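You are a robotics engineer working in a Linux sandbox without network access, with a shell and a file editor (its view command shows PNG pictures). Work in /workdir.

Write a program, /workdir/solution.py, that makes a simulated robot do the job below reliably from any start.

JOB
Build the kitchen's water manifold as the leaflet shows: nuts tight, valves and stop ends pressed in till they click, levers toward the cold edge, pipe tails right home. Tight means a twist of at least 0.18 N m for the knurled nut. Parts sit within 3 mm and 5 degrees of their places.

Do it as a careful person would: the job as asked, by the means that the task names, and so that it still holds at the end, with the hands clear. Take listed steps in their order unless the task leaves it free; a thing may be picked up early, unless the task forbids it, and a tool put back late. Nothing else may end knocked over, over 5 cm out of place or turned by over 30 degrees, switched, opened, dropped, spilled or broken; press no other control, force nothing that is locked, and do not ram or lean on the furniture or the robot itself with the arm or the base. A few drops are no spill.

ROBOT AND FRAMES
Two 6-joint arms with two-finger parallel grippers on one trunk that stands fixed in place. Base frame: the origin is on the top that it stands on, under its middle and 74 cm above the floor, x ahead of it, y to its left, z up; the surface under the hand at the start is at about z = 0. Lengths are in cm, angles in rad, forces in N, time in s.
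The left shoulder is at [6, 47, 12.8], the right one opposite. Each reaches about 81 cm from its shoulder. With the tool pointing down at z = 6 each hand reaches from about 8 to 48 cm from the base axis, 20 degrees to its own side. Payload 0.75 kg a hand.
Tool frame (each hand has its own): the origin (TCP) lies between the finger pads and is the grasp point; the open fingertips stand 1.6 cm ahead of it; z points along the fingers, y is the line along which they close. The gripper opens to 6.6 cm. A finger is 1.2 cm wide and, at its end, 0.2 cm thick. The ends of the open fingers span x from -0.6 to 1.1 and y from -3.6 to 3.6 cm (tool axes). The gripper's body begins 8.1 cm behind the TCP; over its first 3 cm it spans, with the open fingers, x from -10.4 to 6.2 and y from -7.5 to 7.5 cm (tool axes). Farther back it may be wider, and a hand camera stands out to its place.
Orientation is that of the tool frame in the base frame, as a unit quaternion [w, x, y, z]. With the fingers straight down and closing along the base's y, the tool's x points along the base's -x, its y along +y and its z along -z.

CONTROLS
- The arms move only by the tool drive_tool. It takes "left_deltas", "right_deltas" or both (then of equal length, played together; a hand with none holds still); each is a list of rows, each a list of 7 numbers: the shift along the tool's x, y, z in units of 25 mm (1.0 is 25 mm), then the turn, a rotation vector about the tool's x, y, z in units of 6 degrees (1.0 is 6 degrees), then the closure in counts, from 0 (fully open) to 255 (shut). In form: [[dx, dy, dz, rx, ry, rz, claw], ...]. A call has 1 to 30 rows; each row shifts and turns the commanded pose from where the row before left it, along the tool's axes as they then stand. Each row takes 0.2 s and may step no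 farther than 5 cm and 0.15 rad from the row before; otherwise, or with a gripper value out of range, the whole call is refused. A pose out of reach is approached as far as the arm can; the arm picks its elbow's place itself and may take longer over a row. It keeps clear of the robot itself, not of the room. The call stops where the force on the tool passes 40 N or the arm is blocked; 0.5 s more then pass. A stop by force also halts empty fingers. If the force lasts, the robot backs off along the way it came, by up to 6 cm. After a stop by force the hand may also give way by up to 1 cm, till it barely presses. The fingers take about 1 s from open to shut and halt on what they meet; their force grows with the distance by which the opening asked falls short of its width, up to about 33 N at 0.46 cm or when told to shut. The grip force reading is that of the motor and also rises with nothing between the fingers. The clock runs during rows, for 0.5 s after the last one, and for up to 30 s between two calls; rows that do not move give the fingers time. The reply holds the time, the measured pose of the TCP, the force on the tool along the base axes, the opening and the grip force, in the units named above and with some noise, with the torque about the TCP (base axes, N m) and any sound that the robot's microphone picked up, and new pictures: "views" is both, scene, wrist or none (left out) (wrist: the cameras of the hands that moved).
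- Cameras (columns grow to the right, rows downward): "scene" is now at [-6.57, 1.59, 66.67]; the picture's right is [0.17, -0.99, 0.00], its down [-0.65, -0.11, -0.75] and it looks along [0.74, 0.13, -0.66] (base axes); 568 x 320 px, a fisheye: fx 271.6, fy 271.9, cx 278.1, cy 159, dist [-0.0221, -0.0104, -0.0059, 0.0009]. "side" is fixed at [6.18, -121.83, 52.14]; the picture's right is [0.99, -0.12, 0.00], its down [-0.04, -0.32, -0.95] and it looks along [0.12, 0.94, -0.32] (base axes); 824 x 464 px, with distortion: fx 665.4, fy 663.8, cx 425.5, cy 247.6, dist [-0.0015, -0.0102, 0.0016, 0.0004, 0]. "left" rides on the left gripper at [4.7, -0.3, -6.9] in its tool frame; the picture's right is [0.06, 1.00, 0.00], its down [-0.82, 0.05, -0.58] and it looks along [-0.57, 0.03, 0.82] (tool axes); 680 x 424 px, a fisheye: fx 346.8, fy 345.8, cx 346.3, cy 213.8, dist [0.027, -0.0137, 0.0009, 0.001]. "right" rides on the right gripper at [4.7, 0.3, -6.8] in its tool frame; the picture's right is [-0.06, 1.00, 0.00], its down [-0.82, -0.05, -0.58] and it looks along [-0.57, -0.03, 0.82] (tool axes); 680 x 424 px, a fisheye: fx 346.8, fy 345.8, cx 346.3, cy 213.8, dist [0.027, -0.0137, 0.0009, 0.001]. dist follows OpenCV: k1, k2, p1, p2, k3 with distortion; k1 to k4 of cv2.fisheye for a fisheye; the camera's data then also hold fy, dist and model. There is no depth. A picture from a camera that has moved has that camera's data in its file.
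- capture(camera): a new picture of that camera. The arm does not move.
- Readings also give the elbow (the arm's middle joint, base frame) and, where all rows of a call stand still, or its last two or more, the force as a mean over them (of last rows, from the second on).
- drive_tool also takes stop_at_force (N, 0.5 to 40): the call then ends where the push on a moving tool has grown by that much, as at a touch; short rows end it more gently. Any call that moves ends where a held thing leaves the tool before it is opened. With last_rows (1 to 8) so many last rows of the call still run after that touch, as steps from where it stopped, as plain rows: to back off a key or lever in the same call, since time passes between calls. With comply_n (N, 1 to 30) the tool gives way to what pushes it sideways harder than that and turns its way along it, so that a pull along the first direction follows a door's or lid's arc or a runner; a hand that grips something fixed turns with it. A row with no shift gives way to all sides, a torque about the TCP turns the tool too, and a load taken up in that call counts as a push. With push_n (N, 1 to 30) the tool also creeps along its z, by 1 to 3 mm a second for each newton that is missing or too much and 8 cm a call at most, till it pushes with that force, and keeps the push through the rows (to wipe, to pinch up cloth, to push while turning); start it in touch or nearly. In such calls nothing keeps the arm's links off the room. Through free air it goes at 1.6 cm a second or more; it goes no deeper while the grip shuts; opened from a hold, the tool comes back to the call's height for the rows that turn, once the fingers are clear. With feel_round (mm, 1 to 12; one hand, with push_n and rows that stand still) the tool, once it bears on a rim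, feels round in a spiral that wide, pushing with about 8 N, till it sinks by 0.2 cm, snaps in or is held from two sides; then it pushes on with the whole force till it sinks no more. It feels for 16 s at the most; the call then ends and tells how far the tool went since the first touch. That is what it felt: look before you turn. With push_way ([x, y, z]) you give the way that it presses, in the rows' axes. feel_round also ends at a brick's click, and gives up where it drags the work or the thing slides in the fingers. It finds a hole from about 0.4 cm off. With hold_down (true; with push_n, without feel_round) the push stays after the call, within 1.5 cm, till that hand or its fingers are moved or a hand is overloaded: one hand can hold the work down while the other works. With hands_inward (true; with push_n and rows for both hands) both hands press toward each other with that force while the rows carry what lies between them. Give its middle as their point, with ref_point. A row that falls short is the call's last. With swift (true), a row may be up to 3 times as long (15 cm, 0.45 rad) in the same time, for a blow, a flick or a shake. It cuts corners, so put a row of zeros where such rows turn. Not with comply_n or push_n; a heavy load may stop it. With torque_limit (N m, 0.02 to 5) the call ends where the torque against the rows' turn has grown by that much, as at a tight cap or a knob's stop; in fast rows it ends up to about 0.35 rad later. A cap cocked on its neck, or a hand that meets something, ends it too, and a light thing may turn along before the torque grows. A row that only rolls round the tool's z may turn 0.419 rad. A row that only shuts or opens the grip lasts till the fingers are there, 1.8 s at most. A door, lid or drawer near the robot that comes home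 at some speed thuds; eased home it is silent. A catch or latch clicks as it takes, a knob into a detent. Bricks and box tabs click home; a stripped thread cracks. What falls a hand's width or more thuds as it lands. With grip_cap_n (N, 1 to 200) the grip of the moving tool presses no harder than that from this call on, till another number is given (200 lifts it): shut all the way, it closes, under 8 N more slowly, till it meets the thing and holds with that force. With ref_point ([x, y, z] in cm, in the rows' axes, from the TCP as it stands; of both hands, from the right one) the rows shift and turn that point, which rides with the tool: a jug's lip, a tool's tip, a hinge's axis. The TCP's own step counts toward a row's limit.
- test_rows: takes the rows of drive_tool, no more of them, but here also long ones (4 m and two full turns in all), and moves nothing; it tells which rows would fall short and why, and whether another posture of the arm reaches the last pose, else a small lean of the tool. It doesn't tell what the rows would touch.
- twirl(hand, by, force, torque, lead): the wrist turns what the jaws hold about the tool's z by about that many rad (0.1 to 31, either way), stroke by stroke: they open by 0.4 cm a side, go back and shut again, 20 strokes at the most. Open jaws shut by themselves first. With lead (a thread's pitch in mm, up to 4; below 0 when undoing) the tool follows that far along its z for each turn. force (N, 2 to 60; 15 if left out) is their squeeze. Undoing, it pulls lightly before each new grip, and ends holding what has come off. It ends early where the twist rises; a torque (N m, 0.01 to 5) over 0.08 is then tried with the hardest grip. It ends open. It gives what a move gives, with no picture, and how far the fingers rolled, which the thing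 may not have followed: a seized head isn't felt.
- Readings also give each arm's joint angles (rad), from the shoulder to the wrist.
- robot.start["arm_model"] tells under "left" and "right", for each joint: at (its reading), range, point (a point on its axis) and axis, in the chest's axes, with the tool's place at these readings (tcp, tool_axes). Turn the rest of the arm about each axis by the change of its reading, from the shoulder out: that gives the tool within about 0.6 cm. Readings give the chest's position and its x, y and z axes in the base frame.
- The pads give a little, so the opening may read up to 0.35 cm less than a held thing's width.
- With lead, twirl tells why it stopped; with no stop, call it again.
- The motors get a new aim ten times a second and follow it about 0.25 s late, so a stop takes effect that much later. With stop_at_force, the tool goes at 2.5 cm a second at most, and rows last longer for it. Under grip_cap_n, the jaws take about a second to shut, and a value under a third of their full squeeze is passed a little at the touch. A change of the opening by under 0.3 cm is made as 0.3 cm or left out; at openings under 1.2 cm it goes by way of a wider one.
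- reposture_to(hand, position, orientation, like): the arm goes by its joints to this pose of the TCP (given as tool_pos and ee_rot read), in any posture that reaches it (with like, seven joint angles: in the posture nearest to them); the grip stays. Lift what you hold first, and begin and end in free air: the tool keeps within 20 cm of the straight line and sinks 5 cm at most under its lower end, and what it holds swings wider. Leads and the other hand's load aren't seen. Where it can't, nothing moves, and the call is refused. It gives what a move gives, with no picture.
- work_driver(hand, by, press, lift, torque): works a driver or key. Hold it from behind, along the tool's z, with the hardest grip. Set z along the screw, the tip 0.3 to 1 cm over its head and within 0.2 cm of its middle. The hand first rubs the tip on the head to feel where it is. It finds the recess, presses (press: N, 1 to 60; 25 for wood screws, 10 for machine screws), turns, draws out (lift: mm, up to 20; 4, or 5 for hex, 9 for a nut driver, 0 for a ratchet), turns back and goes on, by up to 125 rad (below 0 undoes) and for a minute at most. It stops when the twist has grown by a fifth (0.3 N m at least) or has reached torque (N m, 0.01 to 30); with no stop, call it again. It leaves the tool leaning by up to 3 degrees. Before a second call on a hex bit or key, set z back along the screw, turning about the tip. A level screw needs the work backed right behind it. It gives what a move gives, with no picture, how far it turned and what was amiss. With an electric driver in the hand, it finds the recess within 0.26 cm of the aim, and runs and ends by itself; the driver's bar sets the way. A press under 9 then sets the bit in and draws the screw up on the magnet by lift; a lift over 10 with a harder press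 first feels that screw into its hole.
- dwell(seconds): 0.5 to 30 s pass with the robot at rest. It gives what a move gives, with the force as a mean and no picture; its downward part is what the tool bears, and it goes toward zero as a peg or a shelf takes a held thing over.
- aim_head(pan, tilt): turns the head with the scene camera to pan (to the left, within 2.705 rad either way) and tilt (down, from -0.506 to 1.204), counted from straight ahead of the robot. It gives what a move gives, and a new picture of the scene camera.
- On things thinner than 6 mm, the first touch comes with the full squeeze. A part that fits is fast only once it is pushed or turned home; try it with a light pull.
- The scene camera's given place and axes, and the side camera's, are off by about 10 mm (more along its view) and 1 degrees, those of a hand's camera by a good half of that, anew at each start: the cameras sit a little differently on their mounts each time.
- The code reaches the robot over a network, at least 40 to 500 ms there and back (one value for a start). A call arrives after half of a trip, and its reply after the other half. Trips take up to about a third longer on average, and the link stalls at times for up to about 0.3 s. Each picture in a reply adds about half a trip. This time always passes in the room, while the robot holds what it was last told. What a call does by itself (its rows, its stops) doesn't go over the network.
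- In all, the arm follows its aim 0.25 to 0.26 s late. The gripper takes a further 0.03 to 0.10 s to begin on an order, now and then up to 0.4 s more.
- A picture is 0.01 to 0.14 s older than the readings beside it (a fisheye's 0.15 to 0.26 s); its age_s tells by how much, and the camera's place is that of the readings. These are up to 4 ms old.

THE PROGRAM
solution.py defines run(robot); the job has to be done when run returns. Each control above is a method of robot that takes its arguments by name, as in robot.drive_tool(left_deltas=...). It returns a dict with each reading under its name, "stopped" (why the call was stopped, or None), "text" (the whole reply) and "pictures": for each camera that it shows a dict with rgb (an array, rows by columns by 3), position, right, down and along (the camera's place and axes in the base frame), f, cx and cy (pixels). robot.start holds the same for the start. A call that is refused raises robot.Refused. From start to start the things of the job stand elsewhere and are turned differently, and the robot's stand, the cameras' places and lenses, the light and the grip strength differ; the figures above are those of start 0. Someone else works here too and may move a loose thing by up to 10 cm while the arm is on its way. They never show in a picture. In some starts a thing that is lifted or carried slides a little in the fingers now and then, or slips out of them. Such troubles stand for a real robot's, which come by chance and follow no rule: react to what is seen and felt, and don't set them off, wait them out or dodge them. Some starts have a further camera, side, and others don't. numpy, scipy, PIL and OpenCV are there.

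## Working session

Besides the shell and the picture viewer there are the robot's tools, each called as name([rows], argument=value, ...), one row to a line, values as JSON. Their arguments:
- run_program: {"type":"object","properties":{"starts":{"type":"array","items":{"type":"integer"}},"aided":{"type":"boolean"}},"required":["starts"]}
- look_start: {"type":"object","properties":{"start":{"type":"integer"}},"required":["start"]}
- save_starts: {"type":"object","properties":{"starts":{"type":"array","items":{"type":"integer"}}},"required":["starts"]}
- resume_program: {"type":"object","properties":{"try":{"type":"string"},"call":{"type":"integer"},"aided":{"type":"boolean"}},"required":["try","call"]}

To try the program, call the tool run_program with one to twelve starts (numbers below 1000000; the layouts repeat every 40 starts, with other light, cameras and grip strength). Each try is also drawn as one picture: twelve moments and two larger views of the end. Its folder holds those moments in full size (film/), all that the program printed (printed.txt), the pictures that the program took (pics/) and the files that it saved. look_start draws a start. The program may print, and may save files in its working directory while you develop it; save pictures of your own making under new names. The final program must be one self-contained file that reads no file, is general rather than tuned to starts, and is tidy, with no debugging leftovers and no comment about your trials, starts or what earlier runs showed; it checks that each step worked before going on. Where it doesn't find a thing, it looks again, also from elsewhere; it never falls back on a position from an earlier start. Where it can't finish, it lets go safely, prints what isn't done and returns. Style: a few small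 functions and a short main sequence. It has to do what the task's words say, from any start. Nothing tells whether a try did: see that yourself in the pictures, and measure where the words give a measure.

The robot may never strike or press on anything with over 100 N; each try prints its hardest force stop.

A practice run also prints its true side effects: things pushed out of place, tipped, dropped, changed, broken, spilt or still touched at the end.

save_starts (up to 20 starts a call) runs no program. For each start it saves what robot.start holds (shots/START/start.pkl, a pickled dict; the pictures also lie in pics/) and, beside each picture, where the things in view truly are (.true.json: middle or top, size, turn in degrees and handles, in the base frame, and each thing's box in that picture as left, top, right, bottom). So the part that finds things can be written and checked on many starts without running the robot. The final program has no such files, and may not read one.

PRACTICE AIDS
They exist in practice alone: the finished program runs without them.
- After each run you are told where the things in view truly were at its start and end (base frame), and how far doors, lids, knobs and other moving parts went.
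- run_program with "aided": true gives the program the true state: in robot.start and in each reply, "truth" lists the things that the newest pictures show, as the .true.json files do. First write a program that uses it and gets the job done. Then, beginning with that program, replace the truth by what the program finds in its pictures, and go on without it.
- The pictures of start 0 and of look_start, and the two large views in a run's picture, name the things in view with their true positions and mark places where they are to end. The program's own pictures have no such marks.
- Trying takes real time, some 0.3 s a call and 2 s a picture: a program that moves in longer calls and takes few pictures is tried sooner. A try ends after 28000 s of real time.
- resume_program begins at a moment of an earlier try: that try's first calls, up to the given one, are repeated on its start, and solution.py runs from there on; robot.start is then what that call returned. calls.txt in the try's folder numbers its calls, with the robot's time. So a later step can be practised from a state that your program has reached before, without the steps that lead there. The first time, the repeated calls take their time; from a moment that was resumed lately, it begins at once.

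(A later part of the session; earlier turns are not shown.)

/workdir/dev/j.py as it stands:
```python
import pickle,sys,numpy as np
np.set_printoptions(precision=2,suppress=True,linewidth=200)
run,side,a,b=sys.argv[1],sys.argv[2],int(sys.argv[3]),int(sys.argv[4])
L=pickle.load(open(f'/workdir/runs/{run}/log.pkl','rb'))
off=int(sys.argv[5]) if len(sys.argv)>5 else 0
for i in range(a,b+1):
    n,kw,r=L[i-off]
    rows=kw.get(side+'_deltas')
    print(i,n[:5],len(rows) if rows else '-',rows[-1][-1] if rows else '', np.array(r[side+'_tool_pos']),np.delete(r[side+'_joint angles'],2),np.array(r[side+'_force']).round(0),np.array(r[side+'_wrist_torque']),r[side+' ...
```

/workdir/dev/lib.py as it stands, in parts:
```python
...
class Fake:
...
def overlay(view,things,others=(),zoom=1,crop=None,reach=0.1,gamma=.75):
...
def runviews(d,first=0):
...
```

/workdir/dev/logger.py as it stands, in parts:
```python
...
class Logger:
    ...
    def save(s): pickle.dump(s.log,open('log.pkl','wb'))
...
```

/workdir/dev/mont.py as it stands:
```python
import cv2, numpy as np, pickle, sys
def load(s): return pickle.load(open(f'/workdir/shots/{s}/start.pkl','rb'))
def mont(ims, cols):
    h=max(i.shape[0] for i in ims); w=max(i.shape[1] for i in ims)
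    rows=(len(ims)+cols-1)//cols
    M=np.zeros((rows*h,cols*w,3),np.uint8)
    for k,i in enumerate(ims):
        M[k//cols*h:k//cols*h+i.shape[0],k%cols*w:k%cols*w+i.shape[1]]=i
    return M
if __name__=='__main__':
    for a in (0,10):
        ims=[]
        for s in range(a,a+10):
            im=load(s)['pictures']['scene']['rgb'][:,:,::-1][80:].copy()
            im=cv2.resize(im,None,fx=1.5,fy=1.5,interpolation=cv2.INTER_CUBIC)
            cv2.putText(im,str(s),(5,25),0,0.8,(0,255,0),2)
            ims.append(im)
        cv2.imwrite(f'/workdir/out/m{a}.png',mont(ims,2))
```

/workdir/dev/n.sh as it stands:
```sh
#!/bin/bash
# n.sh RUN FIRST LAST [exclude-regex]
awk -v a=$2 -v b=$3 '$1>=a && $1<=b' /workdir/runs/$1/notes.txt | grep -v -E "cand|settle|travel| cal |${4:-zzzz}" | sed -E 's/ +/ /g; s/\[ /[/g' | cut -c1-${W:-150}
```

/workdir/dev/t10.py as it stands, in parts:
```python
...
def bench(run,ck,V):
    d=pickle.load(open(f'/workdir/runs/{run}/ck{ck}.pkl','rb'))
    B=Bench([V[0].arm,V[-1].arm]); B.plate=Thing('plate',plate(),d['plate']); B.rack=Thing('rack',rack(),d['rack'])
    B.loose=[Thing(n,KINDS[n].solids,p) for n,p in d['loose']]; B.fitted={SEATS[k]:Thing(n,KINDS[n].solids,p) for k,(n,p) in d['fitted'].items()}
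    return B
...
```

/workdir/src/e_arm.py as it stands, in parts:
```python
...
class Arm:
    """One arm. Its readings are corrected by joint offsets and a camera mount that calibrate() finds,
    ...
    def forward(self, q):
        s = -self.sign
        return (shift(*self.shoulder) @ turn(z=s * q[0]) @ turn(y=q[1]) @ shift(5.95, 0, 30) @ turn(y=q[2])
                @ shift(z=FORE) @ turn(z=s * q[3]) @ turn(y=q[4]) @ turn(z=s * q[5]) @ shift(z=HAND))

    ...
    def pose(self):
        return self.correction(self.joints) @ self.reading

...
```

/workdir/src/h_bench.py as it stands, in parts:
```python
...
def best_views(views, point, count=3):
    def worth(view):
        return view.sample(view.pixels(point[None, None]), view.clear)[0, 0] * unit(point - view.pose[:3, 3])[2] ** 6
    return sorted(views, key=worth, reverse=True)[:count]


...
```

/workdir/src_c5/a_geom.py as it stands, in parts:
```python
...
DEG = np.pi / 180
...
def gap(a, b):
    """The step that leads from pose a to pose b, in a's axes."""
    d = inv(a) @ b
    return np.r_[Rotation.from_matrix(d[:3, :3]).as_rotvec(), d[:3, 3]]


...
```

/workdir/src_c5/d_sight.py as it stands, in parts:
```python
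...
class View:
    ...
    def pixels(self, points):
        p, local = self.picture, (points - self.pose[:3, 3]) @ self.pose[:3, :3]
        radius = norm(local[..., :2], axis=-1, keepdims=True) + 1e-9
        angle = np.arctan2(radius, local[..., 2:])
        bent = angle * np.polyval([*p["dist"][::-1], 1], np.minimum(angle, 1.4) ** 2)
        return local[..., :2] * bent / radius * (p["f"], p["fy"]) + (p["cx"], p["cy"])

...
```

```bash
cd /workdir; W=120 dev/n.sh 026_start29 1530 1548 "locate|held|spot"; W=120 dev/n.sh 026_start29 1620 1636 "locate|held|spot";  W=120 dev/n.sh 026_start29 1320 1337 "locate|held|spot"; python3 dev/j.py 026_start29 right 730 740 | cut -c1-150
```

```text
1530 gripped 1.36 [0.01 0.19 0.01 0.09 -0.03 0.07] [0.01 0.3 -0.1 0.13 -0.04 0.15]
1539 lower 0 [-0.19 0.15 0.53 -0.02 0.1 2.08] [7.8 15.2 4. ] 
1540 lower 0 [-0.08 0.02 0.5 -0.04 0.11 1.45] [7.4 19.6 5.1] 
1541 lower 0 [-0.16 0.26 0.37 -0.07 0.09 0.55] [9.1 21.9 4.1] 
1542 lower 0 [0.04 -0.1 0.34 -0.06 0.06 0.04] [8.6 20. 6.5] 
1543 lower 0 [0.14 -0.34 0.33 -0.02 0.07 0.03] [7.3 17.1 7.8] 
1544 lower 4 [0.22 -0.68 0.31 0. 0.07 0.03] [6.6 16.7 10.8] 
1548 RESULT pipe -7.2 -4.0 0.88 54 [0.02 -0.13 0.07 -0.05 -0.02 -0.05]
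1626 lower 0 [-0.39 -0.12 -0.03 0.04 -0.04 2.41] [4.3 9.2 5.5] 
1627 lower 0 [-0.51 -0.1 -0.06 -0. 0.01 1.75] [8.6 16.9 5.3] 
1628 lower 0 [-0.48 0.01 0.06 -0.05 0.02 0.95] [9.2 18.4 4.4] 
1629 lower 0 [-0.5 -0.1 0.03 -0.01 0.05 0.36] [6.5 14.5 2.5] 
1630 lower 0 [-0.35 -0.48 0.01 0.02 0.06 0.07] [7.8 15.8 6.5] 
1631 lower 0 [-0.19 -0.86 0.1 0.03 0.08 0.07] [7.6 16.3 7. ] 
1632 lower 4 [-0.1 -0.99 0.1 0.03 0.07 0.06] [3.8 6.2 7. ] 
1636 RESULT pipe -2.4 -4.0 0.82 50 [0.05 0.07 8.89 -0.05 0.03 -0.02]
1321 lower 0 [-0.13 -0.31 0.02 0.02 0.05 1.86] [-0.8 -2.5 0.7] 
1322 lower 0 [-0.12 -0.2 0.02 0.05 0.08 1.64] [1. 1.7 2.9] 
1323 lower 0 [-0.12 -0.2 0.01 0.01 0.09 1.4 ] [1.4 2.5 4.5] 
1324 lower 0 [-0.03 -0.44 0. 0.09 0.09 1.17] [3.8 5.9 6.4] 
1325 lower 0 [-0.03 -0.44 0.15 0.11 0.09 0.93] [2. 3.4 4.7] 
1326 lower 0 [0.08 -0.45 0.14 0.1 0.13 0.67] [2. 3.9 4. ] 
1327 lower 0 [0.08 -0.45 0.14 0.1 0.12 0.48] [2.3 3.5 3.7] 
1328 lower 0 [0.08 -0.45 0.13 0.1 0.15 0.34] [2.1 3.6 5.5] 
1329 lower 0 [-0.04 -0.44 0.13 0.1 0.11 0.21] [1.9 2.5 6.4] 
1330 lower 0 [-0.05 -0.55 0.13 0.1 0.11 0.18] [1.1 2.8 9.4] 
1331 lower 4 [0.06 -0.68 0.12 0.09 0.11 0.1 ] [3.7 5.1 16.7] 
1332 lower 8 [0.06 -0.68 0.12 0.09 0.11 0.1 ] [2.3 5.2 20.2] 
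1333 lower 12 [0.05 -0.68 -0.04 0.08 0.09 0.07] [4.3 4.8 22.4] snap
1337 RESULT stop end 7.2 -4.0 0.86 37 [-0.03 0.19 0.24 -0.09 0.04 -0.12]
1337 checkpoint 14 t=2992 cpu=437
1337 plan pipe 1.65 right lean 16.03 [36.04 6.11 8.29] False
730 drive 9 189 [36.2   5.93 14.07] [ 1.07  0.85  0.53 -0.05  1.5   0.09] [-11. -19.  -6.] [ 0.08 -0.13 -0.02] 1.72 
731 drive 2 189 [36.24  5.95 13.43] [ 1.07  0.85  0.56 -0.04  1.48  0.09] [11. 20.  4.] [-0.23  0.07  0.01] 1.72 
732 drive 4 189 [36.27  6.   12.96] [ 1.07  0.85  0.58 -0.04  1.46  0.09] [12. 22.  5.] [-0.21  0.12  0.  ] 1.72 
733 drive 3 189 [36.29  6.01 12.92] [ 1.07  0.84  0.61 -0.04  1.44  0.09] [12. 21.  6.] [-0.23  0.18 -0.03] 1.72 
734 drive 2 189 [36.1   5.71 12.69] [ 1.06  0.83  0.62 -0.04  1.45  0.09] [-4. -8.  6.] [ 0.17 -0.2  -0.03] 1.72 
735 drive 2 189 [36.01  5.55 12.52] [ 1.06  0.84  0.62 -0.04  1.46  0.09] [ 2.  3. 12.] [ 0.29 -0.15 -0.01] 1.72 
736 drive 2 189 [35.89  5.39 12.5 ] [ 1.06  0.84  0.61 -0.04  1.48  0.09] [ 1.  3. 15.] [ 0.31 -0.17  0.  ] 1.72 
737 drive 2 189 [35.87  5.31 12.47] [ 1.06  0.84  0.61 -0.03  1.48  0.09] [ 0.  0. 16.] [ 0.37 -0.18  0.  ] 1.72 
738 drive 2 189 [35.72  4.84 12.36] [ 1.06  0.84  0.61 -0.03  1.51  0.09] [-4. -8. 18.] [ 0.28 -0.15  0.04] 1.64 
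739 drive 2 189 [35.91  4.46 12.22] [ 1.05  0.84  0.61 -0.03  1.52  0.08] [10. 15. 28.] [ 0.21 -0.1   0.02] 1.6 
740 drive 2 189 [36.05  4.37 12.19] [ 1.05  0.84  0.61 -0.03  1.52  0.08] [-2. -3. -3.] [-0.15  0.03 -0.08] 1.72 stopped in row 2 (right hand): the fo
```

```bash
cd /workdir; ls runs/026_start29 | grep -v "^ck"; ls runs/026_start29/film | head -20; cat dev/lib.py; cat dev/t6.py dev/t10.py dev/t14.py
```

```text
cal.pkl
calls.txt
film
film.png
log.pkl
notes.txt
pics
printed.txt
solution.py
00_0s.png
01_55s.png
02_153s.png
03_262s.png
04_530s.png
05_855s.png
06_1197s.png
07_1484s.png
08_2031s.png
09_2521s.png
10_3269s.png
11_3598s.png
import glob, pickle, sys, json
sys.path.insert(0,'/workdir/dev')
for _f in sorted(glob.glob('/workdir/src/[a-x]_*.py')): exec(compile(open(_f).read(),_f,'exec'))
from mont import mont, load
np.set_printoptions(precision=2, suppress=True, linewidth=200)
class Fake:
    def __init__(s,start): s.start=start
def loadrun(d):
    d=glob.glob(f'/workdir/runs/{d}*')[0] if not d.startswith('/') else d
    log=pickle.load(open(d+'/log.pkl','rb'))
    files={c:sorted(glob.glob(d+f'/pics/*_{c}.png'),key=lambda f:int(f.split('/')[-1].split('_')[0])) for c in ('left','right','scene','side')}
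    for n,kw,r in log:
        for c,p in r['pictures'].items(): p['file']=files[c].pop(0)
    return log
def mkview(arm,r):
    p=r['pictures'][arm.side]
    if 'rgb' not in p: p['rgb']=cv2.imread(p['file'])[:,:,::-1]
    arm.take(r); return View(arm)
def overlay(view,things,others=(),zoom=1,crop=None,reach=0.1,gamma=.75):
    im=(255*(view.rgb[:,:,::-1]/255)**gamma).astype(np.uint8); im=cv2.resize(im,None,fx=zoom,fy=zoom,interpolation=cv2.INTER_CUBIC); P=[]
    for t in things:
        e=Edges(view,t,[o for o in list(things)+list(others) if o is not t]); e.seek(t.pose,reach); uv=view.pixels(apply(t.pose,e.points)); P.append(uv)
        m=np.full(len(uv),9.); m[e.found]=e.misses(t.pose)
        for u,k in zip(uv,m): cv2.circle(im,(int((u[0]+.5)*zoom),int((u[1]+.5)*zoom)),1 if zoom>1.5 else 0,(0,255,0) if abs(k)<1.2 else (255,0,255),-1)
    if crop:
        c=(view.pixels(np.mean([apply(t.pose,np.vstack([s.corners for s in t.solids])).mean(0) for t in things],0))*zoom)
        im=cv2.getRectSubPix(im,crop,(float(c[0]),float(c[1])))
    return im
def save(ims,cols,name='a'): cv2.imwrite(f'/workdir/out/{name}.png',mont(ims,cols))
def note(*a): print(*a)
def runviews(d,first=0):
    log=loadrun(d); st=log[0][2]; arms={s:Arm(Fake(st),s) for s in ('left','right')}
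    cal=pickle.load(open(glob.glob(f'/workdir/runs/{d}*')[0]+'/cal.pkl','rb'))
    for s,a in arms.items(): a.offsets,a.mount=cal[s]
    V=[]
    for i,(n,kw,r) in enumerate(log):
        for s in r['pictures']:
            if s in arms and i>first and n!='capture': v=mkview(arms[s],r); v.call=i; V.append(v)
    return V,cal,log
def ortho(v,pose,xr,yr,res=.02,gamma=.7,grid=1):
    X=np.stack(np.meshgrid(np.arange(xr[0],xr[1],res),np.arange(yr[1],yr[0],-res),[0.]),-1)[:,:,0]
    o=cv2.remap(v.rgb,v.pixels(apply(pose,X)).astype(np.float32),None,cv2.INTER_CUBIC); o=(255*np.clip(o/255,0,1)**gamma).astype(np.uint8)[:,:,::-1].copy()
    for x in np.arange(np.ceil(xr[0]),xr[1],grid):
        u=int((x-xr[0])/res); cv2.putText(o,'%g'%x,(u-4,12),0,.35,(0,255,0))
        for y in np.arange(np.ceil(yr[0]),yr[1],grid): cv2.circle(o,(u,int((yr[1]-y)/res)),1,(0,255,0),-1)
    for y in np.arange(np.ceil(yr[0]),yr[1],grid): cv2.putText(o,'%g'%y,(0,int((yr[1]-y)/res)+3),0,.35,(0,255,0))
    return o
U=np.array([DEG]*3+[1]*3)
from lib import *
V,cal,log=runviews(sys.argv[1],0); calls=[int(a) for a in sys.argv[3:]]; f=float(sys.argv[2])
V=[v for v in V if v.call in calls]
ims=[cv2.resize(v.rgb[:,:,::-1].astype(np.uint8),None,fx=f,fy=f,interpolation=cv2.INTER_AREA) for v in V]
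for v,im in zip(V,ims): cv2.putText(im,str(v.call),(5,20),0,.6,(0,255,0),2)
save(ims,3 if f<.8 else 2)
from lib import *
import lib,time
rng=np.random.default_rng(0)
def bench(run,ck,V):
    d=pickle.load(open(f'/workdir/runs/{run}/ck{ck}.pkl','rb'))
    B=Bench([V[0].arm,V[-1].arm]); B.plate=Thing('plate',plate(),d['plate']); B.rack=Thing('rack',rack(),d['rack'])
    B.loose=[Thing(n,KINDS[n].solids,p) for n,p in d['loose']]; B.fitted={SEATS[k]:Thing(n,KINDS[n].solids,p) for k,(n,p) in d['fitted'].items()}
    return B
def test(B,v):
    p=apply(v.tool,(0,0,9)); 
    for part in sorted(B.loose,key=lambda t:norm(middle(t)-p))[:(5 if v.arm.side=='right' else 1)]:
        give=(0.02, 0.02, 0.2, 0.6, 0.6, 0.12); O=B.things(part)
        t0=time.time(); f=fit(part,[v],O,give); a=agreement(f,v,O); dt=time.time()-t0
        bad=[]
        for k in range(25):
            d=rng.uniform(.8,5); an=rng.uniform(0,6.28)
            g=fit(part.at(shift(d*np.cos(an),d*np.sin(an))@part.pose@turn(z=rng.normal()*.3)),[v],O,give)
            if norm(g.pose[:3,3]-f.pose[:3,3])>.25: bad.append((g.support,agreement(g,v,O),norm(g.pose[:3,3]-f.pose[:3,3])))
        bad=np.array(bad); k=np.argsort(-bad[:,0]*bad[:,1])[:3]
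        print(v.call,part.name,'%.2f %.2f %.2fs'%(f.support,a,dt),'bad',bad[k].round(2).tolist())
if __name__=='__main__':
    V,cal,log=runviews('020_start6',0); print([v.call for v in V if v.call>60])
    for ck in 60,91,117,146,172:
        test(bench('020_start6',ck,V),[v for v in V if v.call>ck][0])
    V,cal,log=runviews('022',0)
    test(bench('022_start6',308,V),[v for v in V if v.call+172==313][0])
from t10 import *
import lib; lib.note=lambda *a:(print(*a) if 'SURV' in a[0] else None)
for run in '020_start0','020_start6':
    V,cal,log=runviews(run,0); V=[v for v in V if v.call<=60][-12:]; B=bench(run,60,V); B.rack=None; B.failures=1; t0=time.time(); B.recognise(V)
    print(time.time()-t0,[(t.name[:4],middle(t).round(1).tolist(),round(t.support,2)) for t in B.loose if 'blue' in t.name or t.support<.7])
```

```bash
cd /workdir; cat > dev/tq.py <<'E'
from lib import *
import re
def torques(arm,r):
    q=np.delete(r[arm.side+'_joint angles'],2); T=arm.forward(q); W=np.r_[np.array(r[arm.side+'_wrist_torque'])*100,r[arm.side+'_force']]
    J=[]
    for d in 1e-5*np.eye(6):
        g=gap(T,arm.forward(q+d))/1e-5; J.append(np.r_[T[:3,:3]@g[:3],T[:3,:3]@g[3:]])
    J=np.array(J); return -J@W/100,J,q
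if __name__=='__main__':
  run=sys.argv[1]; L=pickle.load(open(f'/workdir/runs/{run}/log.pkl','rb')); arms={s:Arm(Fake(L[0][2]),s) for s in ('left','right')}
  for l in open(f'/workdir/runs/{run}/notes.txt'):
    t=l.split()
    if t[1] in sys.argv[4].split(',') and int(sys.argv[2])<=int(t[0])<=int(sys.argv[3]):
        n,kw,r=L[int(t[0])]; s='left' if 'left_deltas' in kw else 'right'
        tau,J,q=torques(arms[s],r)
        print(t[0],s[0],t[1],t[2],'tau',tau.round(1),'lever',(-J[:,5]).round(0),'F2=%.0f'%(tau[1]*100/-J[1,5]),(q/DEG)[1:5].round(1),t[-1] if t[1]=='poke' else '')
E
cd dev; python3 tq.py 026_start29 800 885 poke,lower;  python3 tq.py 026_start29 928 942 poke,lower
```

```text
802 l lower 0 tau [-0.2  1.4  1.  -0.1 -0.  -0. ] lever [ 0. 50. 29. -1. -1. -0.] F2=3 [32.2 62.5  2.8 86.9] 
803 l lower 0 tau [-0.4  7.5  6.8 -0.3  2.  -0. ] lever [ 0. 51. 30. -1. -0. -0.] F2=15 [32.2 63.   2.8 85.7] 
804 l lower 0 tau [ 0.3  8.   7.4 -0.1  2.3 -0. ] lever [ 0. 51. 30. -1. -0. -0.] F2=16 [31.9 63.5  2.8 85.1] 
805 l poke 16 tau [-0.   8.2  7.6 -0.3  2.3 -0. ] lever [ 0. 51. 30. -1. -0.  0.] F2=16 [31.7 63.9  2.8 84.6] False
806 l poke 20 tau [-0.1  3.5 -0.1 -0.1 -1.7 -0. ] lever [ 0. 50. 30. -1. -0.  0.] F2=7 [31.8 64.7  2.6 84.3] False
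807 l poke 24 tau [-0.1 10.9  9.  -0.4  2.1  0. ] lever [-0. 50. 30. -1. -0. -0.] F2=22 [31.6 65.1  2.6 84. ] False
808 l poke 28 tau [-0.2 12.9 10.6 -0.4  2.4  0. ] lever [ 0. 50. 30. -1. -0.  0.] F2=26 [31.4 65.5  2.6 83.7] False
809 l poke 32 tau [-0.  14.1 11.2 -0.4  2.5  0. ] lever [ 0. 50. 30. -1. -0.  0.] F2=28 [31.3 65.8  2.6 83.4] False
810 l poke 36 tau [-0.2 15.  11.2 -0.5  2.1  0. ] lever [-0. 50. 30. -1. -0. -0.] F2=30 [31.1 66.1  2.7 83.1] False
811 l poke 40 tau [-0.2 15.5 10.  -0.5  1.   0. ] lever [ 0. 50. 30. -1. -0. -0.] F2=31 [30.9 66.5  2.8 82.7] False
864 l lower 0 tau [0.1 2.9 4.2 0.  1.8 0. ] lever [ 0. 50. 29. -1. -0.  0.] F2=6 [32.  67.4  2.6 82. ] 
865 l lower 4 tau [-0.4  4.1  4.7 -0.2  1.6 -0. ] lever [ 0. 50. 29. -1. -0. -0.] F2=8 [31.8 67.8  2.7 81.7] 
866 l lower 8 tau [ 0.3  3.8  3.3  0.   0.9 -0.1] lever [ 0. 50. 29. -1. -0. -0.] F2=8 [31.7 68.   2.7 81.4] 
867 l lower 12 tau [ 0.4  2.3  0.6  0.2 -0.5 -0. ] lever [ 0. 50. 29. -1. -0. -0.] F2=5 [31.7 68.   2.7 81.4] 
874 l lower 0 tau [ 0.5  1.1  1.1  0.2  0.2 -0. ] lever [-0. 50. 29. -1. -1. -0.] F2=2 [31.6 63.   2.5 86.8] 
875 l lower 0 tau [0.3 5.3 4.6 0.1 1.1 0. ] lever [-0. 50. 29. -1. -0. -0.] F2=11 [31.6 63.7  2.5 85.8] 
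876 l lower 0 tau [-0.4  7.8  6.8 -0.2  1.7 -0. ] lever [-0. 50. 30. -1. -0.  0.] F2=15 [31.5 64.   2.6 85.3] 
877 l poke 16 tau [-0.4  5.4  2.6 -0.1 -0.4  0. ] lever [-0. 50. 30. -1. -0. -0.] F2=11 [31.3 64.2  2.6 85.1] False
878 l poke 20 tau [-0.4  5.4  1.7 -0.1 -1.1  0. ] lever [ 0. 50. 30. -1. -0.  0.] F2=11 [31.3 64.2  2.6 85.2] False
879 l poke 24 tau [-0.1  8.5  6.4 -0.2  1.2  0. ] lever [ 0. 50. 30. -1. -0.  0.] F2=17 [31.3 64.2  2.6 85.2] False
880 l poke 28 tau [-0.1 11.6  8.9 -0.1  1.7 -0. ] lever [ 0. 50. 30. -1. -0.  0.] F2=23 [31.4 64.4  2.6 85. ] False
881 l poke 32 tau [-0.  10.   6.5 -0.1  0.6 -0. ] lever [-0. 50. 29. -1. -0. -0.] F2=20 [31.5 64.7  2.5 84.8] True
928 r lower 0 tau [-0.4  1.3  3.2 -0.   3.2 -0. ] lever [ 0. 58. 31.  0.  2. -0.] F2=2 [48.  33.8 -0.7 93.3] 
929 r lower 0 tau [ 0.1  3.2  5.6 -0.   4.7 -0. ] lever [-0. 58. 32.  0.  2. -0.] F2=6 [47.5 35.6 -0.7 91.7] 
930 r lower 0 tau [-0.4  4.1  5.8 -0.2  4.3  0. ] lever [-0. 58. 32.  0.  2. -0.] F2=7 [47.  36.5 -0.7 90.9] 
931 r poke 16 tau [ 0.7  2.8 -1.6  0.3 -3.6 -0. ] lever [-0. 58. 31.  0.  2.  0.] F2=5 [47.1 36.4 -0.7 91.7] False
932 r poke 20 tau [-0.1  6.2  2.2  0.1 -1.2  0. ] lever [-0. 57. 31.  0.  1.  0.] F2=11 [47.4 35.9 -0.7 92.5] False
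933 r poke 24 tau [-0.4  9.6  5.8 -0.1  1.   0.1] lever [-0. 57. 31.  0.  1.  0.] F2=17 [47.5 35.7 -0.7 92.9] False
934 r poke 28 tau [-0.2  7.3  1.9 -0.2 -2.2  0. ] lever [ 0. 57. 31.  0.  1. -0.] F2=13 [47.8 35.1 -0.6 93.6] False
935 r poke 32 tau [-0.3 12.2  6.4 -0.1  0.1 -0. ] lever [-0. 57. 31.  0.  1. -0.] F2=21 [48.3 34.3 -0.5 94.3] False
936 r poke 36 tau [-0.  14.7  7.9 -0.1  0.4  0.1] lever [-0. 57. 31.  0.  1. -0.] F2=26 [48.2 34.3 -0.5 94.3] False
937 r poke 40 tau [-0.4 17.4 10.3 -0.2  1.5 -0. ] lever [-0. 57. 31.  0.  1. -0.] F2=31 [48.4 34.  -0.4 94.7] False
938 r poke 44 tau [-0.1 20.8 13.  -0.1  2.8  0. ] lever [-0. 57. 31.  0.  1.  0.] F2=36 [49.  32.8 -0.4 95.7] False
```

```bash
cd /workdir; W=125 dev/n.sh 026_start17 60 135 "spot|gripped"
```

```text
60 SURVEY missing {}
60 checkpoint 0 t=197 cpu=58
60 plan hot manifold 1.46 left lean 16.0 [34.65 -5.07 1.4 ] False
72 held 0.84 200 [0.04 -0.17 -0.15 0. 0.02 -0.16]
72 locate plate 0.98 206 [0.08 -0.05 -0.13 -0.02 0.02 -0.02]
74 held 0.84 200 [-0.17 -0.05 0.12 0. -0.02 0.05]
74 locate plate 0.98 221 [0. -0.04 0.17 -0.63 -0.02 -0. ]
80 lower 0.0 [-0.42 -0.16 -0.02 -0.1 -0.1 1.18] [2.8 -5.4 -1.5] 
81 lower 0.0 [-0.14 -0.35 0.05 -0.11 -0.01 0.8 ] [3.5 -5.7 0.9] 
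82 lower 0.0 [-0.09 -0.45 0.12 -0.06 -0. 0.62] [2.1 -2.9 0.6] 
83 lower 0.0 [-0.14 -0.37 -0.05 -0.12 -0.02 0.43] [-2.7 4. -0.6] 
84 lower 0.0 [0. -0.54 -0.04 -0.01 0. 0.33] [0.8 -1.1 0.8] 
85 lower 4.0 [-0. -0.54 -0.05 -0.03 0.01 0.2 ] [-1. 0.3 6.6] 
86 lower 4.0 [-0. -0.54 -0.05 -0.03 0.01 0.2 ] [4.6 -4.9 10.8] 
90 locate plate 0.86 445 [-0.18 0.08 -0. 0.1 0.02 0.02]
90 RESULT hot manifold 0 4.0 0.9 193 [-0.38 0.86 0.15 -0.03 -0.02 0.18]
90 checkpoint 1 t=280 cpu=61
90 plan cold manifold 0.74 left lean 8.02 [26.67 -5.36 1.4 ] False
102 held 0.88 250 [-0.25 -0.68 0.66 0.06 0. -0.12]
102 locate plate 0.95 211 [0.11 -0.03 -0.05 0.02 -0.02 -0.03]
104 held 0.81 264 [-0.01 -0.01 -0.02 -0. -0. 0. ]
104 locate plate 0.8 175 [0.17 -0.01 0.04 -0.02 -0.01 0.03]
110 lower 0 [0.38 -0.29 0.43 0.01 0.1 1.86] [0.8 -2.8 -4.4] 
111 lower 0 [0.44 -0.37 0.33 -0.01 0.18 1.7 ] [2.4 -4.8 -1.8] 
112 lower 0 [0.51 -0.46 0.42 0.05 0.2 1.66] [3. -6.1 -1.5] 
113 lower 4 [0.28 -0.36 0.3 -0.05 0.13 1.44] [-2.9 4.7 -2.3] 
114 lower 4 [0.29 -0.19 0.29 -0.14 0.12 1.32] [1. -3.3 -0.6] 
115 lower 4 [0.22 0.05 0.28 -0.23 0.12 1.12] [-2.1 4.9 -2.2] 
116 lower 4 [0.22 -0.11 0.27 -0.17 0.12 1. ] [-0.7 1.1 -0.8] 
117 lower 4 [0.28 -0.2 0.42 -0.12 0.13 0.87] [1.4 -3. -1.2] 
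118 lower 4 [0.27 -0.2 0.42 -0.12 0.13 0.79] [0.7 -2.5 -0.6] 
121 held 0.87 254 [0.19 -0.87 -0.6 -0.01 -0.01 0.02]
121 locate plate 0.85 196 [0.07 0.02 -0.04 0.01 -0.01 -0.01]
125 lower 0 [0.28 -0.28 -0.37 -0.06 -0.01 1.74] [-0.4 0.8 -5.9] 
126 lower 0 [0.27 -0.44 -0.39 -0.02 -0. 1.58] [2.3 -6. -2.1] 
127 lower 0 [0.42 -0.61 -0.39 0.03 0. 1.56] [2.9 -4.7 -1.1] 
128 lower 4 [0.26 -0.61 -0.4 0.01 -0.02 1.45] [-0.6 1.2 -1.4] 
131 held 0.85 256 [-0.03 -0.03 -0.06 -0.03 0.02 0. ]
131 locate plate 0.84 200 [0.06 0. -0.01 -0.01 0.01 0.01]
```

```bash
cd /workdir/dev; cat > t20.py <<'E'
from t10 import *
V,cal,log=runviews('026_start17',0); B=bench('026_start17',60,V)
vs=[v for v in V if v.call in (72,74)]
ims=[]
for v in vs:
    ims.append(overlay(v,[B.plate],zoom=1))
save(ims,2)
E
python3 t20.py
```

```text
(no output)
```

View /workdir/out/a.png

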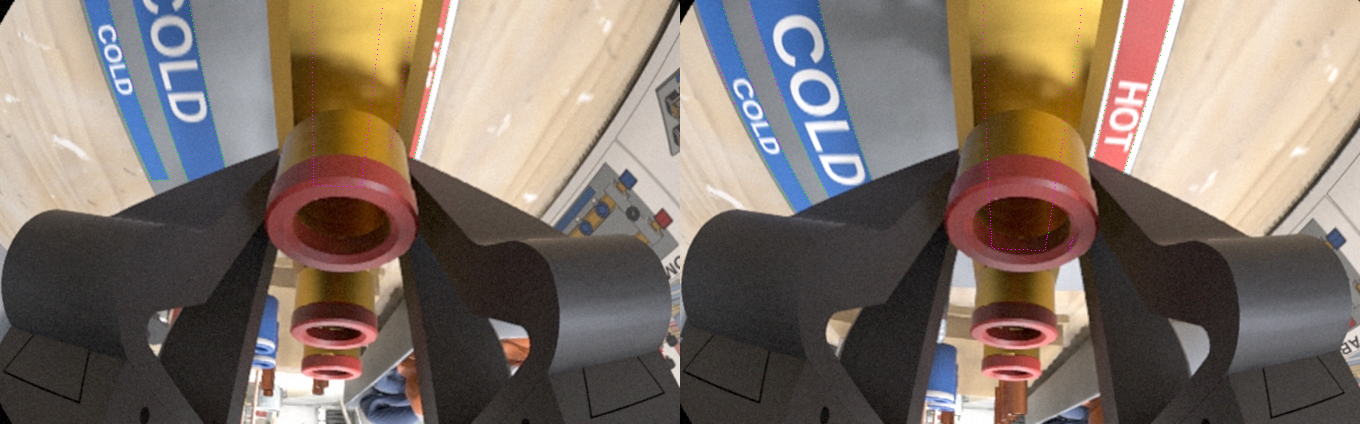

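```bash
cd /workdir; awk '/^def (proves_tight|screw_on|stroke|spin)/,/^$/' src_c5/k_job.py; grep -n -E "stroke|twists|back|RESULT nut|MISHAP" runs/026_start8/notes.txt | sed -E 's/ +/ /g; s/\[ /[/g' | cut -d: -f2- | cut -c1-120 | head -40
```

```text
def proves_tight(arm):
    """Turns on by tiny steps with the full grip, and tells whether the twist stays well above what is asked."""
    arm.grip(0)
    twists = [0, 0]
    while len(twists) < 18 and min(twists[-2:]) < 0.34:
        arm.roll(0.025)
        twists.append(arm.twist)
    note("  twists", np.array(twists), arm.heard, arm.opening)
    return np.minimum(twists[1:], twists[:-1]).max() > 0.26

def screw_on(bench, arm, seat, place):
    def stroke(end, **options):
        start = wound(arm, arm.joints)
        rolls = np.linspace(start, end, 2 + int(abs(end - start) / 0.13))
        return arm.follow([arm.joints_for(axis @ turn(z=first - roll) @ hold) for roll in rolls], **options)

191 stroke [-2.73 2.94 -2.64 -0.27 0.13 0.38] 0.04 2.33 False
197 back [0.24 0.09 -0.04 0.01 0.29 0.28]
201 stroke [-0.26 0.5 -0.62 -0.11 0.13 0.45] 0.05 2.35 False
207 back [-0.1 0.22 -0.61 0.04 0.27 0.14]
211 stroke [-0.3 0.65 -1.24 -0.04 0.15 0.33] 0.07 2.36 False
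217 back [-0.1 0.23 -0.86 0.08 0.25 0.18]
221 stroke [-0.24 0.51 -1.35 -0.03 0.15 0.37] 0.1 2.38 False
228 back [0.16 -0.16 0.26 0.1 0.01 -0.13]
232 stroke [0.19 -0.29 -0.06 0.04 0.16 0.01] 0.08 2.41 False
236 back [-0.15 -0.36 0.67 0.17 0.17 -0.06]
240 stroke [0.09 -0.52 0.55 0.06 0.15 0.12] -0.02 2.41 False
244 back [-0.21 -0.6 0.67 0.14 0.11 0.06]
248 stroke [0.3 -0.6 -42.73 0.03 0.15 0.25] -0.26 2.31 True
259 twists [0. 0. 0.09 0.25 0.27 0.31 0.32 0.31 0.34 0.33 0.25 0.38 0.4 ] 2.31
264 RESULT nut -10.8 0 0.69 49 [0. 0.18 -3.22 0.03 0.07 0.39]
289 stroke [2.35 -1.17 0.79 0.31 -0.17 -0.84] 0.07 2.35 False
299 back [-0.51 0.21 0.13 0.17 0.25 -0.25]
300 MISHAP the nut slipped out of the fingers
338 MISHAP no nut is to be had
372 MISHAP no nut is to be had
408 MISHAP no nut is to be had
445 MISHAP no nut is to be had
480 MISHAP no nut is to be had
515 MISHAP no nut is to be had
550 MISHAP no nut is to be had
586 MISHAP no nut is to be had
```

```bash
cd /workdir; W=125 dev/n.sh 026_start8 170 191 "spot"; W=125 dev/n.sh 026_start8 264 300 "spot";  python3 dev/j.py 026_start8 left 286 300 | cut -c1-150; awk '/^def screw_on/,/does not get tight/' src_c5/k_job.py
```

```text
175 gripped 2.41 [0.27 -0.18 -0.06 -0.06 0.04 0.03] [-0.08 -0.05 -0.18 -0.07 0.1 0.11]
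179 held 0.54 75 [0.03 -1.55 -0.02 0.08 -0.02 -0.2 ]
179 locate plate 0.77 191 [-0.01 -0.1 -0.05 -0.03 0.11 0.03]
181 held 0.63 76 [-0.01 -2. -0.08 0.04 -0.07 -0.06]
181 locate plate 0.74 310 [-0.29 -0.06 0.15 -0.03 0.02 -0. ]
187 lower 0 [0.31 0.25 0.1 -0.02 0.08 0.81] [1.1 -2.8 6.3] 
188 lower 0 [0.32 0.51 0.19 -0.04 0.08 0.72] [-1.4 1.7 23.9] 
189 lower 4 [0.27 0.62 0.19 -0.05 0.09 0.69] [-0.5 2.2 24.8] 
191 stroke [-2.73 2.94 -2.64 -0.27 0.13 0.38] 0.04 2.33 False
264 locate plate 0.81 593 [0.44 -0.08 -0.18 0.04 0. 0.09]
264 RESULT nut -10.8 0 0.69 49 [0. 0.18 -3.22 0.03 0.07 0.39]
264 checkpoint 5 t=713 cpu=71
264 plan nut 0.04 left lean 0.41 [26.47 -2.61 4.59] False
273 gripped 2.45 [-0.13 -0.12 0.21 -0.07 0.1 -0.25] [-0.53 -0.58 -0.02 -0.12 0.51 -0.25]
277 held 0.55 77 [-0.16 2.26 0.07 -0.25 -0.07 0.01]
277 locate plate 0.8 524 [-0.19 -0.18 0.09 -0.02 -0.13 -0.13]
279 held 0.6 78 [-0.19 1.11 0.07 0.04 -0. -0.08]
279 locate plate 0.8 460 [0.03 -0.11 0.03 -0.05 -0.05 -0.1 ]
285 lower 0 [0.02 -0.1 0.23 0.15 -0.12 1.01] [-2.9 8.9 -2.4] 
286 lower 0 [-0. 0.38 0.29 0.08 -0.09 0.97] [2.8 -1. 11.7] 
287 lower 4 [-0.13 0.35 0.29 0.07 -0.08 0.96] [2.2 -3.8 15.3] 
289 stroke [2.35 -1.17 0.79 0.31 -0.17 -0.84] 0.07 2.35 False
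299 back [-0.51 0.21 0.13 0.17 0.25 -0.25]
300 MISHAP the nut slipped out of the fingers
300 checkpoint 5 t=810 cpu=74
286 drive 3 255 [26.25 -3.54  7.68] [ 1.19  0.72  0.97 -0.01  1.43  2.82] [ 3. -1. 12.] [ 0.12  0.12 -0.06] 2.36 
287 drive 1 255 [26.24 -3.56  7.67] [ 1.19  0.72  0.97 -0.01  1.43  2.82] [ 2. -4. 15.] [0.26 0.15 0.  ] 2.36 
288 drive 30 255 [26.61 -3.7   7.68] [ 1.19  0.72  0.97 -0.01  1.41 -1.01] [  9. -16.  16.] [0.15 0.15 0.04] 2.35 
289 drive 14 255 [26.57 -3.75  7.68] [ 1.19  0.72  0.97 -0.01  1.41 -2.8 ] [ 1. -3. 10.] [-0.22 -0.17  0.07] 2.35 
290 drive 2 255 [26.65 -3.63  7.78] [ 1.19  0.72  0.97 -0.01  1.42 -2.81] [-5. 10. -2.] [-0.18 -0.16  0.01] 2.35 
291 drive 2 124 [26.7  -3.74  7.65] [ 1.19  0.72  0.97 -0.01  1.41 -2.81] [  4. -11.   2.] [0.18 0.13 0.03] 3.35 
292 drive 2 124 [26.42 -3.44  6.45] [ 1.18  0.7   1.06  0.02  1.33 -2.82] [  8. -17.   0.] [ 0.18 -0.01 -0.01] 3.33 
293 drive 10 124 [26.17 -3.53  7.03] [ 1.18  0.68  1.06  0.02  1.33 -2.8 ] [ 0. -1. -5.] [-0.11 -0.12  0.03] 3.33 
294 drive 10 124 [26.18 -3.72  7.03] [ 1.19  0.69  1.06  0.02  1.33 -2.81] [-2.  4. -4.] [-0.18 -0.17 -0.01] 3.33 
295 drive 10 124 [26.34 -3.51  6.93] [ 1.18  0.69  1.06  0.02  1.33 -2.81] [ 1. -4. -2.] [ 0.11 -0.02  0.01] 3.33 
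296 drive 10 124 [26.15 -3.72  7.2 ] [ 1.18  0.69  1.04  0.03  1.34 -2.81] [-2.  3. -4.] [-0.04 -0.11  0.02] 3.33 
297 drive 2 124 [26.15 -3.8   7.25] [ 1.18  0.69  1.04  0.03  1.34 -2.81] [-1.  3. -1.] [-0.16 -0.1   0.02] 3.33 
298 drive 30 124 [26.06 -3.75  7.27] [1.18 0.69 1.04 0.03 1.34 1.01] [-5. 11. -3.] [-0.21 -0.12 -0.01] 3.33 
299 drive 14 124 [26.07 -3.76  7.13] [1.18 0.69 1.05 0.03 1.34 2.79] [ 4. -7.  2.] [0.16 0.09 0.  ] 3.33 
300 drive 2 255 [26.24 -3.72  7.12] [1.18 0.69 1.05 0.03 1.33 2.8 ] [ 3. -6.  2.] [ 0.21 -0.02 -0.02] 0.53 
def screw_on(bench, arm, seat, place):
    def stroke(end, **options):
        start = wound(arm, arm.joints)
        rolls = np.linspace(start, end, 2 + int(abs(end - start) / 0.13))
        return arm.follow([arm.joints_for(axis @ turn(z=first - roll) @ hold) for roll in rolls], **options)

    first, last = free_rolls(bench, arm, place @ arm.hold)
    place = place @ turn(z=wound(arm, arm.joints_for(place @ arm.hold)) - first)
    if not bench.seat_of(arm.held):
        place = enter(bench, arm, place, bench.assembly(), seat.force, -0.5)
    axis, hold = shift(z=arm.held.pose[2, 3] - place[2, 3] - 0.3) @ place, arm.hold
    for _ in range(int(80 / (last - first)) + 3):
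        arm.grip(0, 24)
        stopped = stroke(last, torque_limit=0.15)
        note("  stroke", gap(place, arm.held.pose) / U, arm.pose[2, 3] - place[2, 3] - 1.6, arm.twist, arm.opening, stopped)
        if stopped and proves_tight(arm):
            return
        arm.grip(arm.width + SPARE)
        axis = shift(z=np.clip(place[2, 3] + 2.15 - arm.pose[2, 3], -0.3, 0.3)) @ axis
        stroke(first)
    raise Mishap("the nut does not get tight")
```

```bash
cd /workdir; grep -E "MISHAP" runs/02[2-6]*/notes.txt | grep -E "slip|slid|missed" | sed -E 's/runs.//; s/.notes.txt//' | cut -c1-100; W=140 dev/n.sh 026_start29 118 131; grep -E "cand clamp|SURVEY" runs/026_start29/notes.txt | sed -E 's/ +/ /g; s/\[ /[/g' | head -40
```

```text
024_start0:144 MISHAP the clamp has slid in the fingers
024_start0:400 MISHAP the nut slipped out of the fingers
024_start0:454 MISHAP the nut slipped out of the fingers
024_start0:505 MISHAP the nut slipped out of the fingers
024_start17:103 MISHAP the hot manifold has slid in the fingers
024_start29:295 MISHAP the nut slipped out of the fingers
024_start29:380 MISHAP the nut slipped out of the fingers
024_start29:437 MISHAP the nut slipped out of the fingers
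024_start29:508 MISHAP the nut slipped out of the fingers
024_start6:249 MISHAP the fingers missed the nut
024_start6:575 MISHAP the blue valve has slid in the fingers
024_start6:772 MISHAP the pipe has slid in the fingers
024_start6:855 MISHAP the pipe has slid in the fingers
024_start6:1122 MISHAP the pipe has slid in the fingers
024_start6:1130 MISHAP the pipe has slid in the fingers
026_start0:365 MISHAP the nut slipped out of the fingers
026_start0:633 MISHAP the nut slipped out of the fingers
026_start17:417 MISHAP the clamp has slid in the fingers
026_start17:829 MISHAP the clamp has slid in the fingers
026_start29:130 MISHAP the clamp slipped out of the fingers
026_start29:349 MISHAP the fingers missed the clamp
026_start29:1063 MISHAP the red valve has slid in the fingers
026_start29:1401 MISHAP the pipe has slid in the fingers
026_start29:1424 MISHAP the pipe has slid in the fingers
026_start6:580 MISHAP the red valve has slid in the fingers
026_start8:300 MISHAP the nut slipped out of the fingers
120 spot clamp 0.55 102 [-0.82 0.09 2.13 0.06 0.35 -0.1 ]
127 gripped 1.95 [0.02 0.07 -0.06 0.08 -0.11 0.01] [-0.15 0.05 -0.12 0.08 -0.14 0.09]
130 STOP stopped in row 5 (left hand): the held thing left the tool; the commanded pose is now the measured one [48.57 37.76 5.52]
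130 MISHAP the clamp slipped out of the fingers
130 checkpoint 2 t=366 cpu=74
60 cand clamp 1.08 196 [38.82 41.64 1.09] 1.0
60 cand clamp 0.97 161 [50.5 41.48 0.84] 1.0
60 cand clamp 0.97 164 [50.64 41.58 0.77] -1.0
60 cand clamp 0.91 161 [50.41 42. 0.75] 1.0
60 cand clamp 0.79 193 [38.48 43.42 1.02] 1.0
60 cand clamp 0.77 216 [38.77 41.75 1.84] -1.0
60 cand clamp 0.74 192 [39.18 39.67 1.04] 1.0
60 cand clamp 0.74 218 [38.84 41.33 1.89] -1.0
60 cand clamp 0.62 174 [50.32 43.46 0.78] -1.0
60 cand clamp 0.62 171 [50.89 39.44 0.72] -1.0
60 SURVEY missing {'nut': 1}
168 cand clamp 1.07 195 [38.84 41.64 1.15] 1.0
168 cand clamp 0.8 190 [38.57 43.17 1.12] 1.0
168 cand clamp 0.78 216 [38.8 41.76 1.76] -1.0
168 cand clamp 0.77 189 [39.12 40.09 1.13] 1.0
168 cand clamp 0.74 217 [38.86 41.36 1.82] -1.0
168 cand clamp 0.73 197 [39.41 38.42 1.13] 1.0
168 cand clamp 0.73 204 [38.32 44.5 0.97] 1.0
168 cand clamp 0.57 215 [38.42 43.96 1.59] -1.0
168 cand clamp 0.56 213 [39.27 39.22 1.88] -1.0
168 SURVEY missing {'clamp': 1, 'nut': 1}
234 cand clamp 0.72 91 [34.87 -2.2 0.74] 1.0
234 cand clamp 0.66 173 [52.25 40.52 1.08] 1.0
234 cand clamp 0.66 92 [35.27 -4.65 0.72] 1.0
234 SURVEY missing {'nut': 1}
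269 cand clamp 0.67 56 [32.65 -14.67 0.94] 1.0
269 cand clamp 0.65 176 [52.2 40.51 1.25] 1.0
269 SURVEY missing {}
304 SURVEY missing {'clamp': 1}
338 cand clamp 0.63 150 [52.27 40.51 1.08] 1.0
338 SURVEY missing {}
387 cand clamp 0.84 84 [53.48 35.17 0.82] -1.0
387 cand clamp 0.8 96 [52.7 35.48 0.97] 1.0
387 cand clamp 0.68 94 [51.92 33.99 1.03] 1.0
387 cand clamp 0.66 101 [54.24 37.3 0.91] 1.0
387 cand clamp 0.64 134 [51.58 31.95 0.72] 1.0
387 cand clamp 0.59 116 [52.69 33.49 0.75] -1.0
387 cand clamp 0.52 148 [51.47 31.15 0.81] -1.0
387 cand clamp 0.51 104 [54.57 37.47 0.87] -1.0
387 SURVEY missing {}
```

```bash
cd /workdir/dev; cat > t21.py <<'E'
from t10 import *
# t21.py RUN ck x y z n first last : crops round a point from the best views
run,ck=sys.argv[1],int(sys.argv[2]); p=np.array(list(map(float,sys.argv[3:6]))); n=int(sys.argv[6]); a,b=int(sys.argv[7]),int(sys.argv[8])
V,cal,log=runviews(run,0); V=[v for v in V if a<=v.call<=b]
ims=[]
for v in best_views(V,p,n):
    c=v.pixels(p); s=v.picture['f']/norm(p-v.pose[:3,3]); w=int(float(sys.argv[9])*s) if len(sys.argv)>9 else int(16*s)
    im=cv2.getRectSubPix(v.rgb[:,:,::-1].astype(np.uint8),(w,w),(float(c[0]),float(c[1]))); im=cv2.resize(im,(400,400),interpolation=cv2.INTER_CUBIC)
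    cv2.putText(im,str(v.call),(5,20),0,.6,(0,255,0),2); ims.append(im)
save(ims,min(n,3))
E
python3 t21.py 026_start29 60 47 41 1 3 30 121 22
```

```text
(no output)
```

View /workdir/out/a.png

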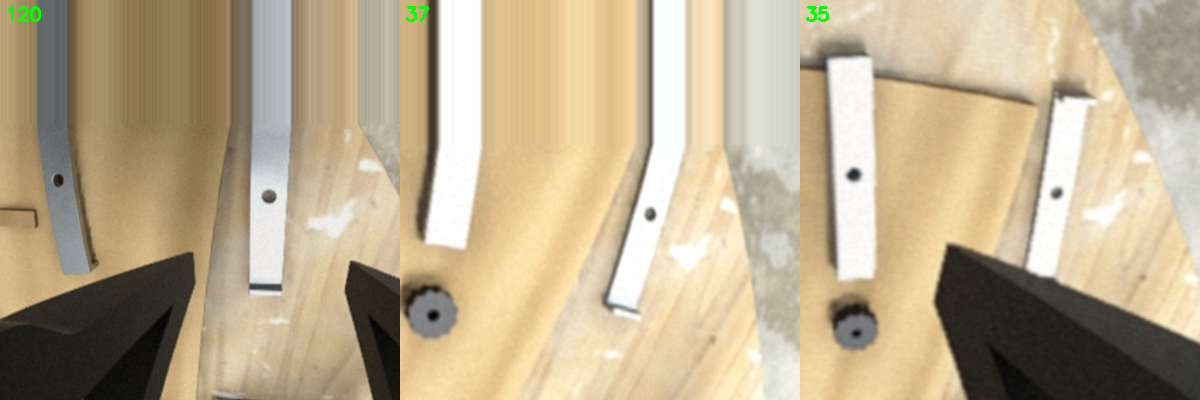

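```bash
cd /workdir; grep -E "MISHAP|RESULT|plan |SURVEY|STOP" runs/026_start6/notes.txt | sed -E 's/ +/ /g; s/\[ /[/g' | awk '$1>=440' | cut -c1-110 | head -70
```

```text
457 RESULT red valve 2.4 4.0 0.86 87 [-1.13 0.72 -0.04 -0.1 -0.17 0.58]
468 STOP stopped in row 2 (right hand): the force on the tool passed its limit at 40 N (the readings are from 
473 RESULT red valve 2.4 4.0 0.84 75 [0.37 -0.76 -1.88 -0.08 -0.24 0.55]
473 MISHAP the red valve is not home
510 SURVEY missing {}
510 plan red valve 0.07 left lean 0.34 [30.88 11.48 4.25] False
526 RESULT red valve 2.4 4.0 0.87 73 [0.8 1.19 3.04 0.06 -0.06 0.59]
541 RESULT red valve 2.4 4.0 0.86 68 [-0.39 0. 0.18 -0. 0.01 0.13]
541 plan red valve 1.25 right lean 16.04 [25.96 10.75 4.34] False
580 MISHAP the red valve has slid in the fingers
584 plan red valve 3.39 right lean 5.22 [25.85 -16.45 1.2 ] False
588 MISHAP the rack is not where it was
592 plan red valve 3.64 right lean 4.36 [25.8 -16.58 1.18] False
608 plan red valve 1.68 right lean 16.01 [26.1 10.89 4.37] False
636 RESULT red valve -2.4 4.0 0.82 82 [-0.82 0.17 -1.32 -0.05 -0.12 0.49]
647 STOP stopped in row 2 (right hand): the force on the tool passed its limit at 40 N (the readings are from 
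652 RESULT red valve -2.4 4.0 0.88 79 [0.18 0.81 -1.26 -0.18 -0.3 0.63]
652 MISHAP the red valve is not home
690 SURVEY missing {}
690 plan red valve 0.74 left lean 0.72 [26.2 10.85 4.32] False
706 RESULT red valve -2.4 4.0 0.82 79 [0.79 1.48 0.84 -0.16 0.08 0.52]
722 RESULT red valve -2.4 4.0 0.82 62 [-1.07 -0.24 0.71 0.03 0.01 0.12]
722 plan red valve 0.8 right lean 8.01 [21.2 10.02 4.38] False
760 RESULT red valve -7.2 4.0 0.28 41 [0.02 -0.06 0.17 -0.09 -0.04 0.96]
760 MISHAP the red valve is not in its seat
798 SURVEY missing {'red valve': 1}
798 plan blue valve 0.47 right lean 8.4 [32.02 3.7 4.3 ] False
825 RESULT blue valve 2.4 -4.0 0.77 82 [-0.37 0.4 1.05 -0.03 -0.02 0.58]
838 RESULT blue valve 2.4 -4.0 0.72 78 [0.38 -1.1 1.85 -0.06 -0.14 0.33]
838 plan blue valve 0.14 right lean 0.64 [27.22 2.84 4.26] False
864 RESULT blue valve -2.4 -4.0 0.86 69 [-0.24 -0.57 0.26 0.08 -0.07 0.78]
884 RESULT blue valve -2.4 -4.0 0.84 70 [0.98 0.22 0.23 0.09 -0.08 0.67]
884 MISHAP the blue valve is not home
921 SURVEY missing {'red valve': 1}
921 plan blue valve 0.26 left lean 1.04 [27.2 3.02 4.19] False
938 RESULT blue valve -2.4 -4.0 0.7 75 [-0.31 -0.06 0.62 -0.05 0.12 0.66]
952 RESULT blue valve -2.4 -4.0 0.76 66 [0. -0.23 0.37 0.01 0.07 0.13]
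952 plan blue valve 2.86 right lean 42.62 [32. 0. 22.] True
978 plan blue valve 0.05 left lean 0.57 [22.37 2.1 4.22] False
997 RESULT blue valve -7.2 -4.0 0.89 67 [0.06 -0.2 -1.44 -0.13 0. 0.93]
1016 RESULT blue valve -7.2 -4.0 0.85 69 [-1.15 0.04 -0.51 -0.13 0.03 0.46]
1016 MISHAP no red valve is to be had
1053 SURVEY missing {'red valve': 1, 'pipe': 1}
1053 MISHAP no red valve is to be had
1087 SURVEY missing {'red valve': 1}
1087 MISHAP no red valve is to be had
1122 SURVEY missing {'red valve': 1}
1122 MISHAP no red valve is to be had
1157 SURVEY missing {'red valve': 1}
1157 MISHAP no red valve is to be had
1191 SURVEY missing {'red valve': 1}
1191 MISHAP no red valve is to be had
1227 SURVEY missing {'red valve': 1, 'pipe': 1}
1227 MISHAP no red valve is to be had
1262 SURVEY missing {'red valve': 1, 'pipe': 1}
1262 MISHAP no red valve is to be had
1299 SURVEY missing {'red valve': 1}
1299 MISHAP no red valve is to be had
```

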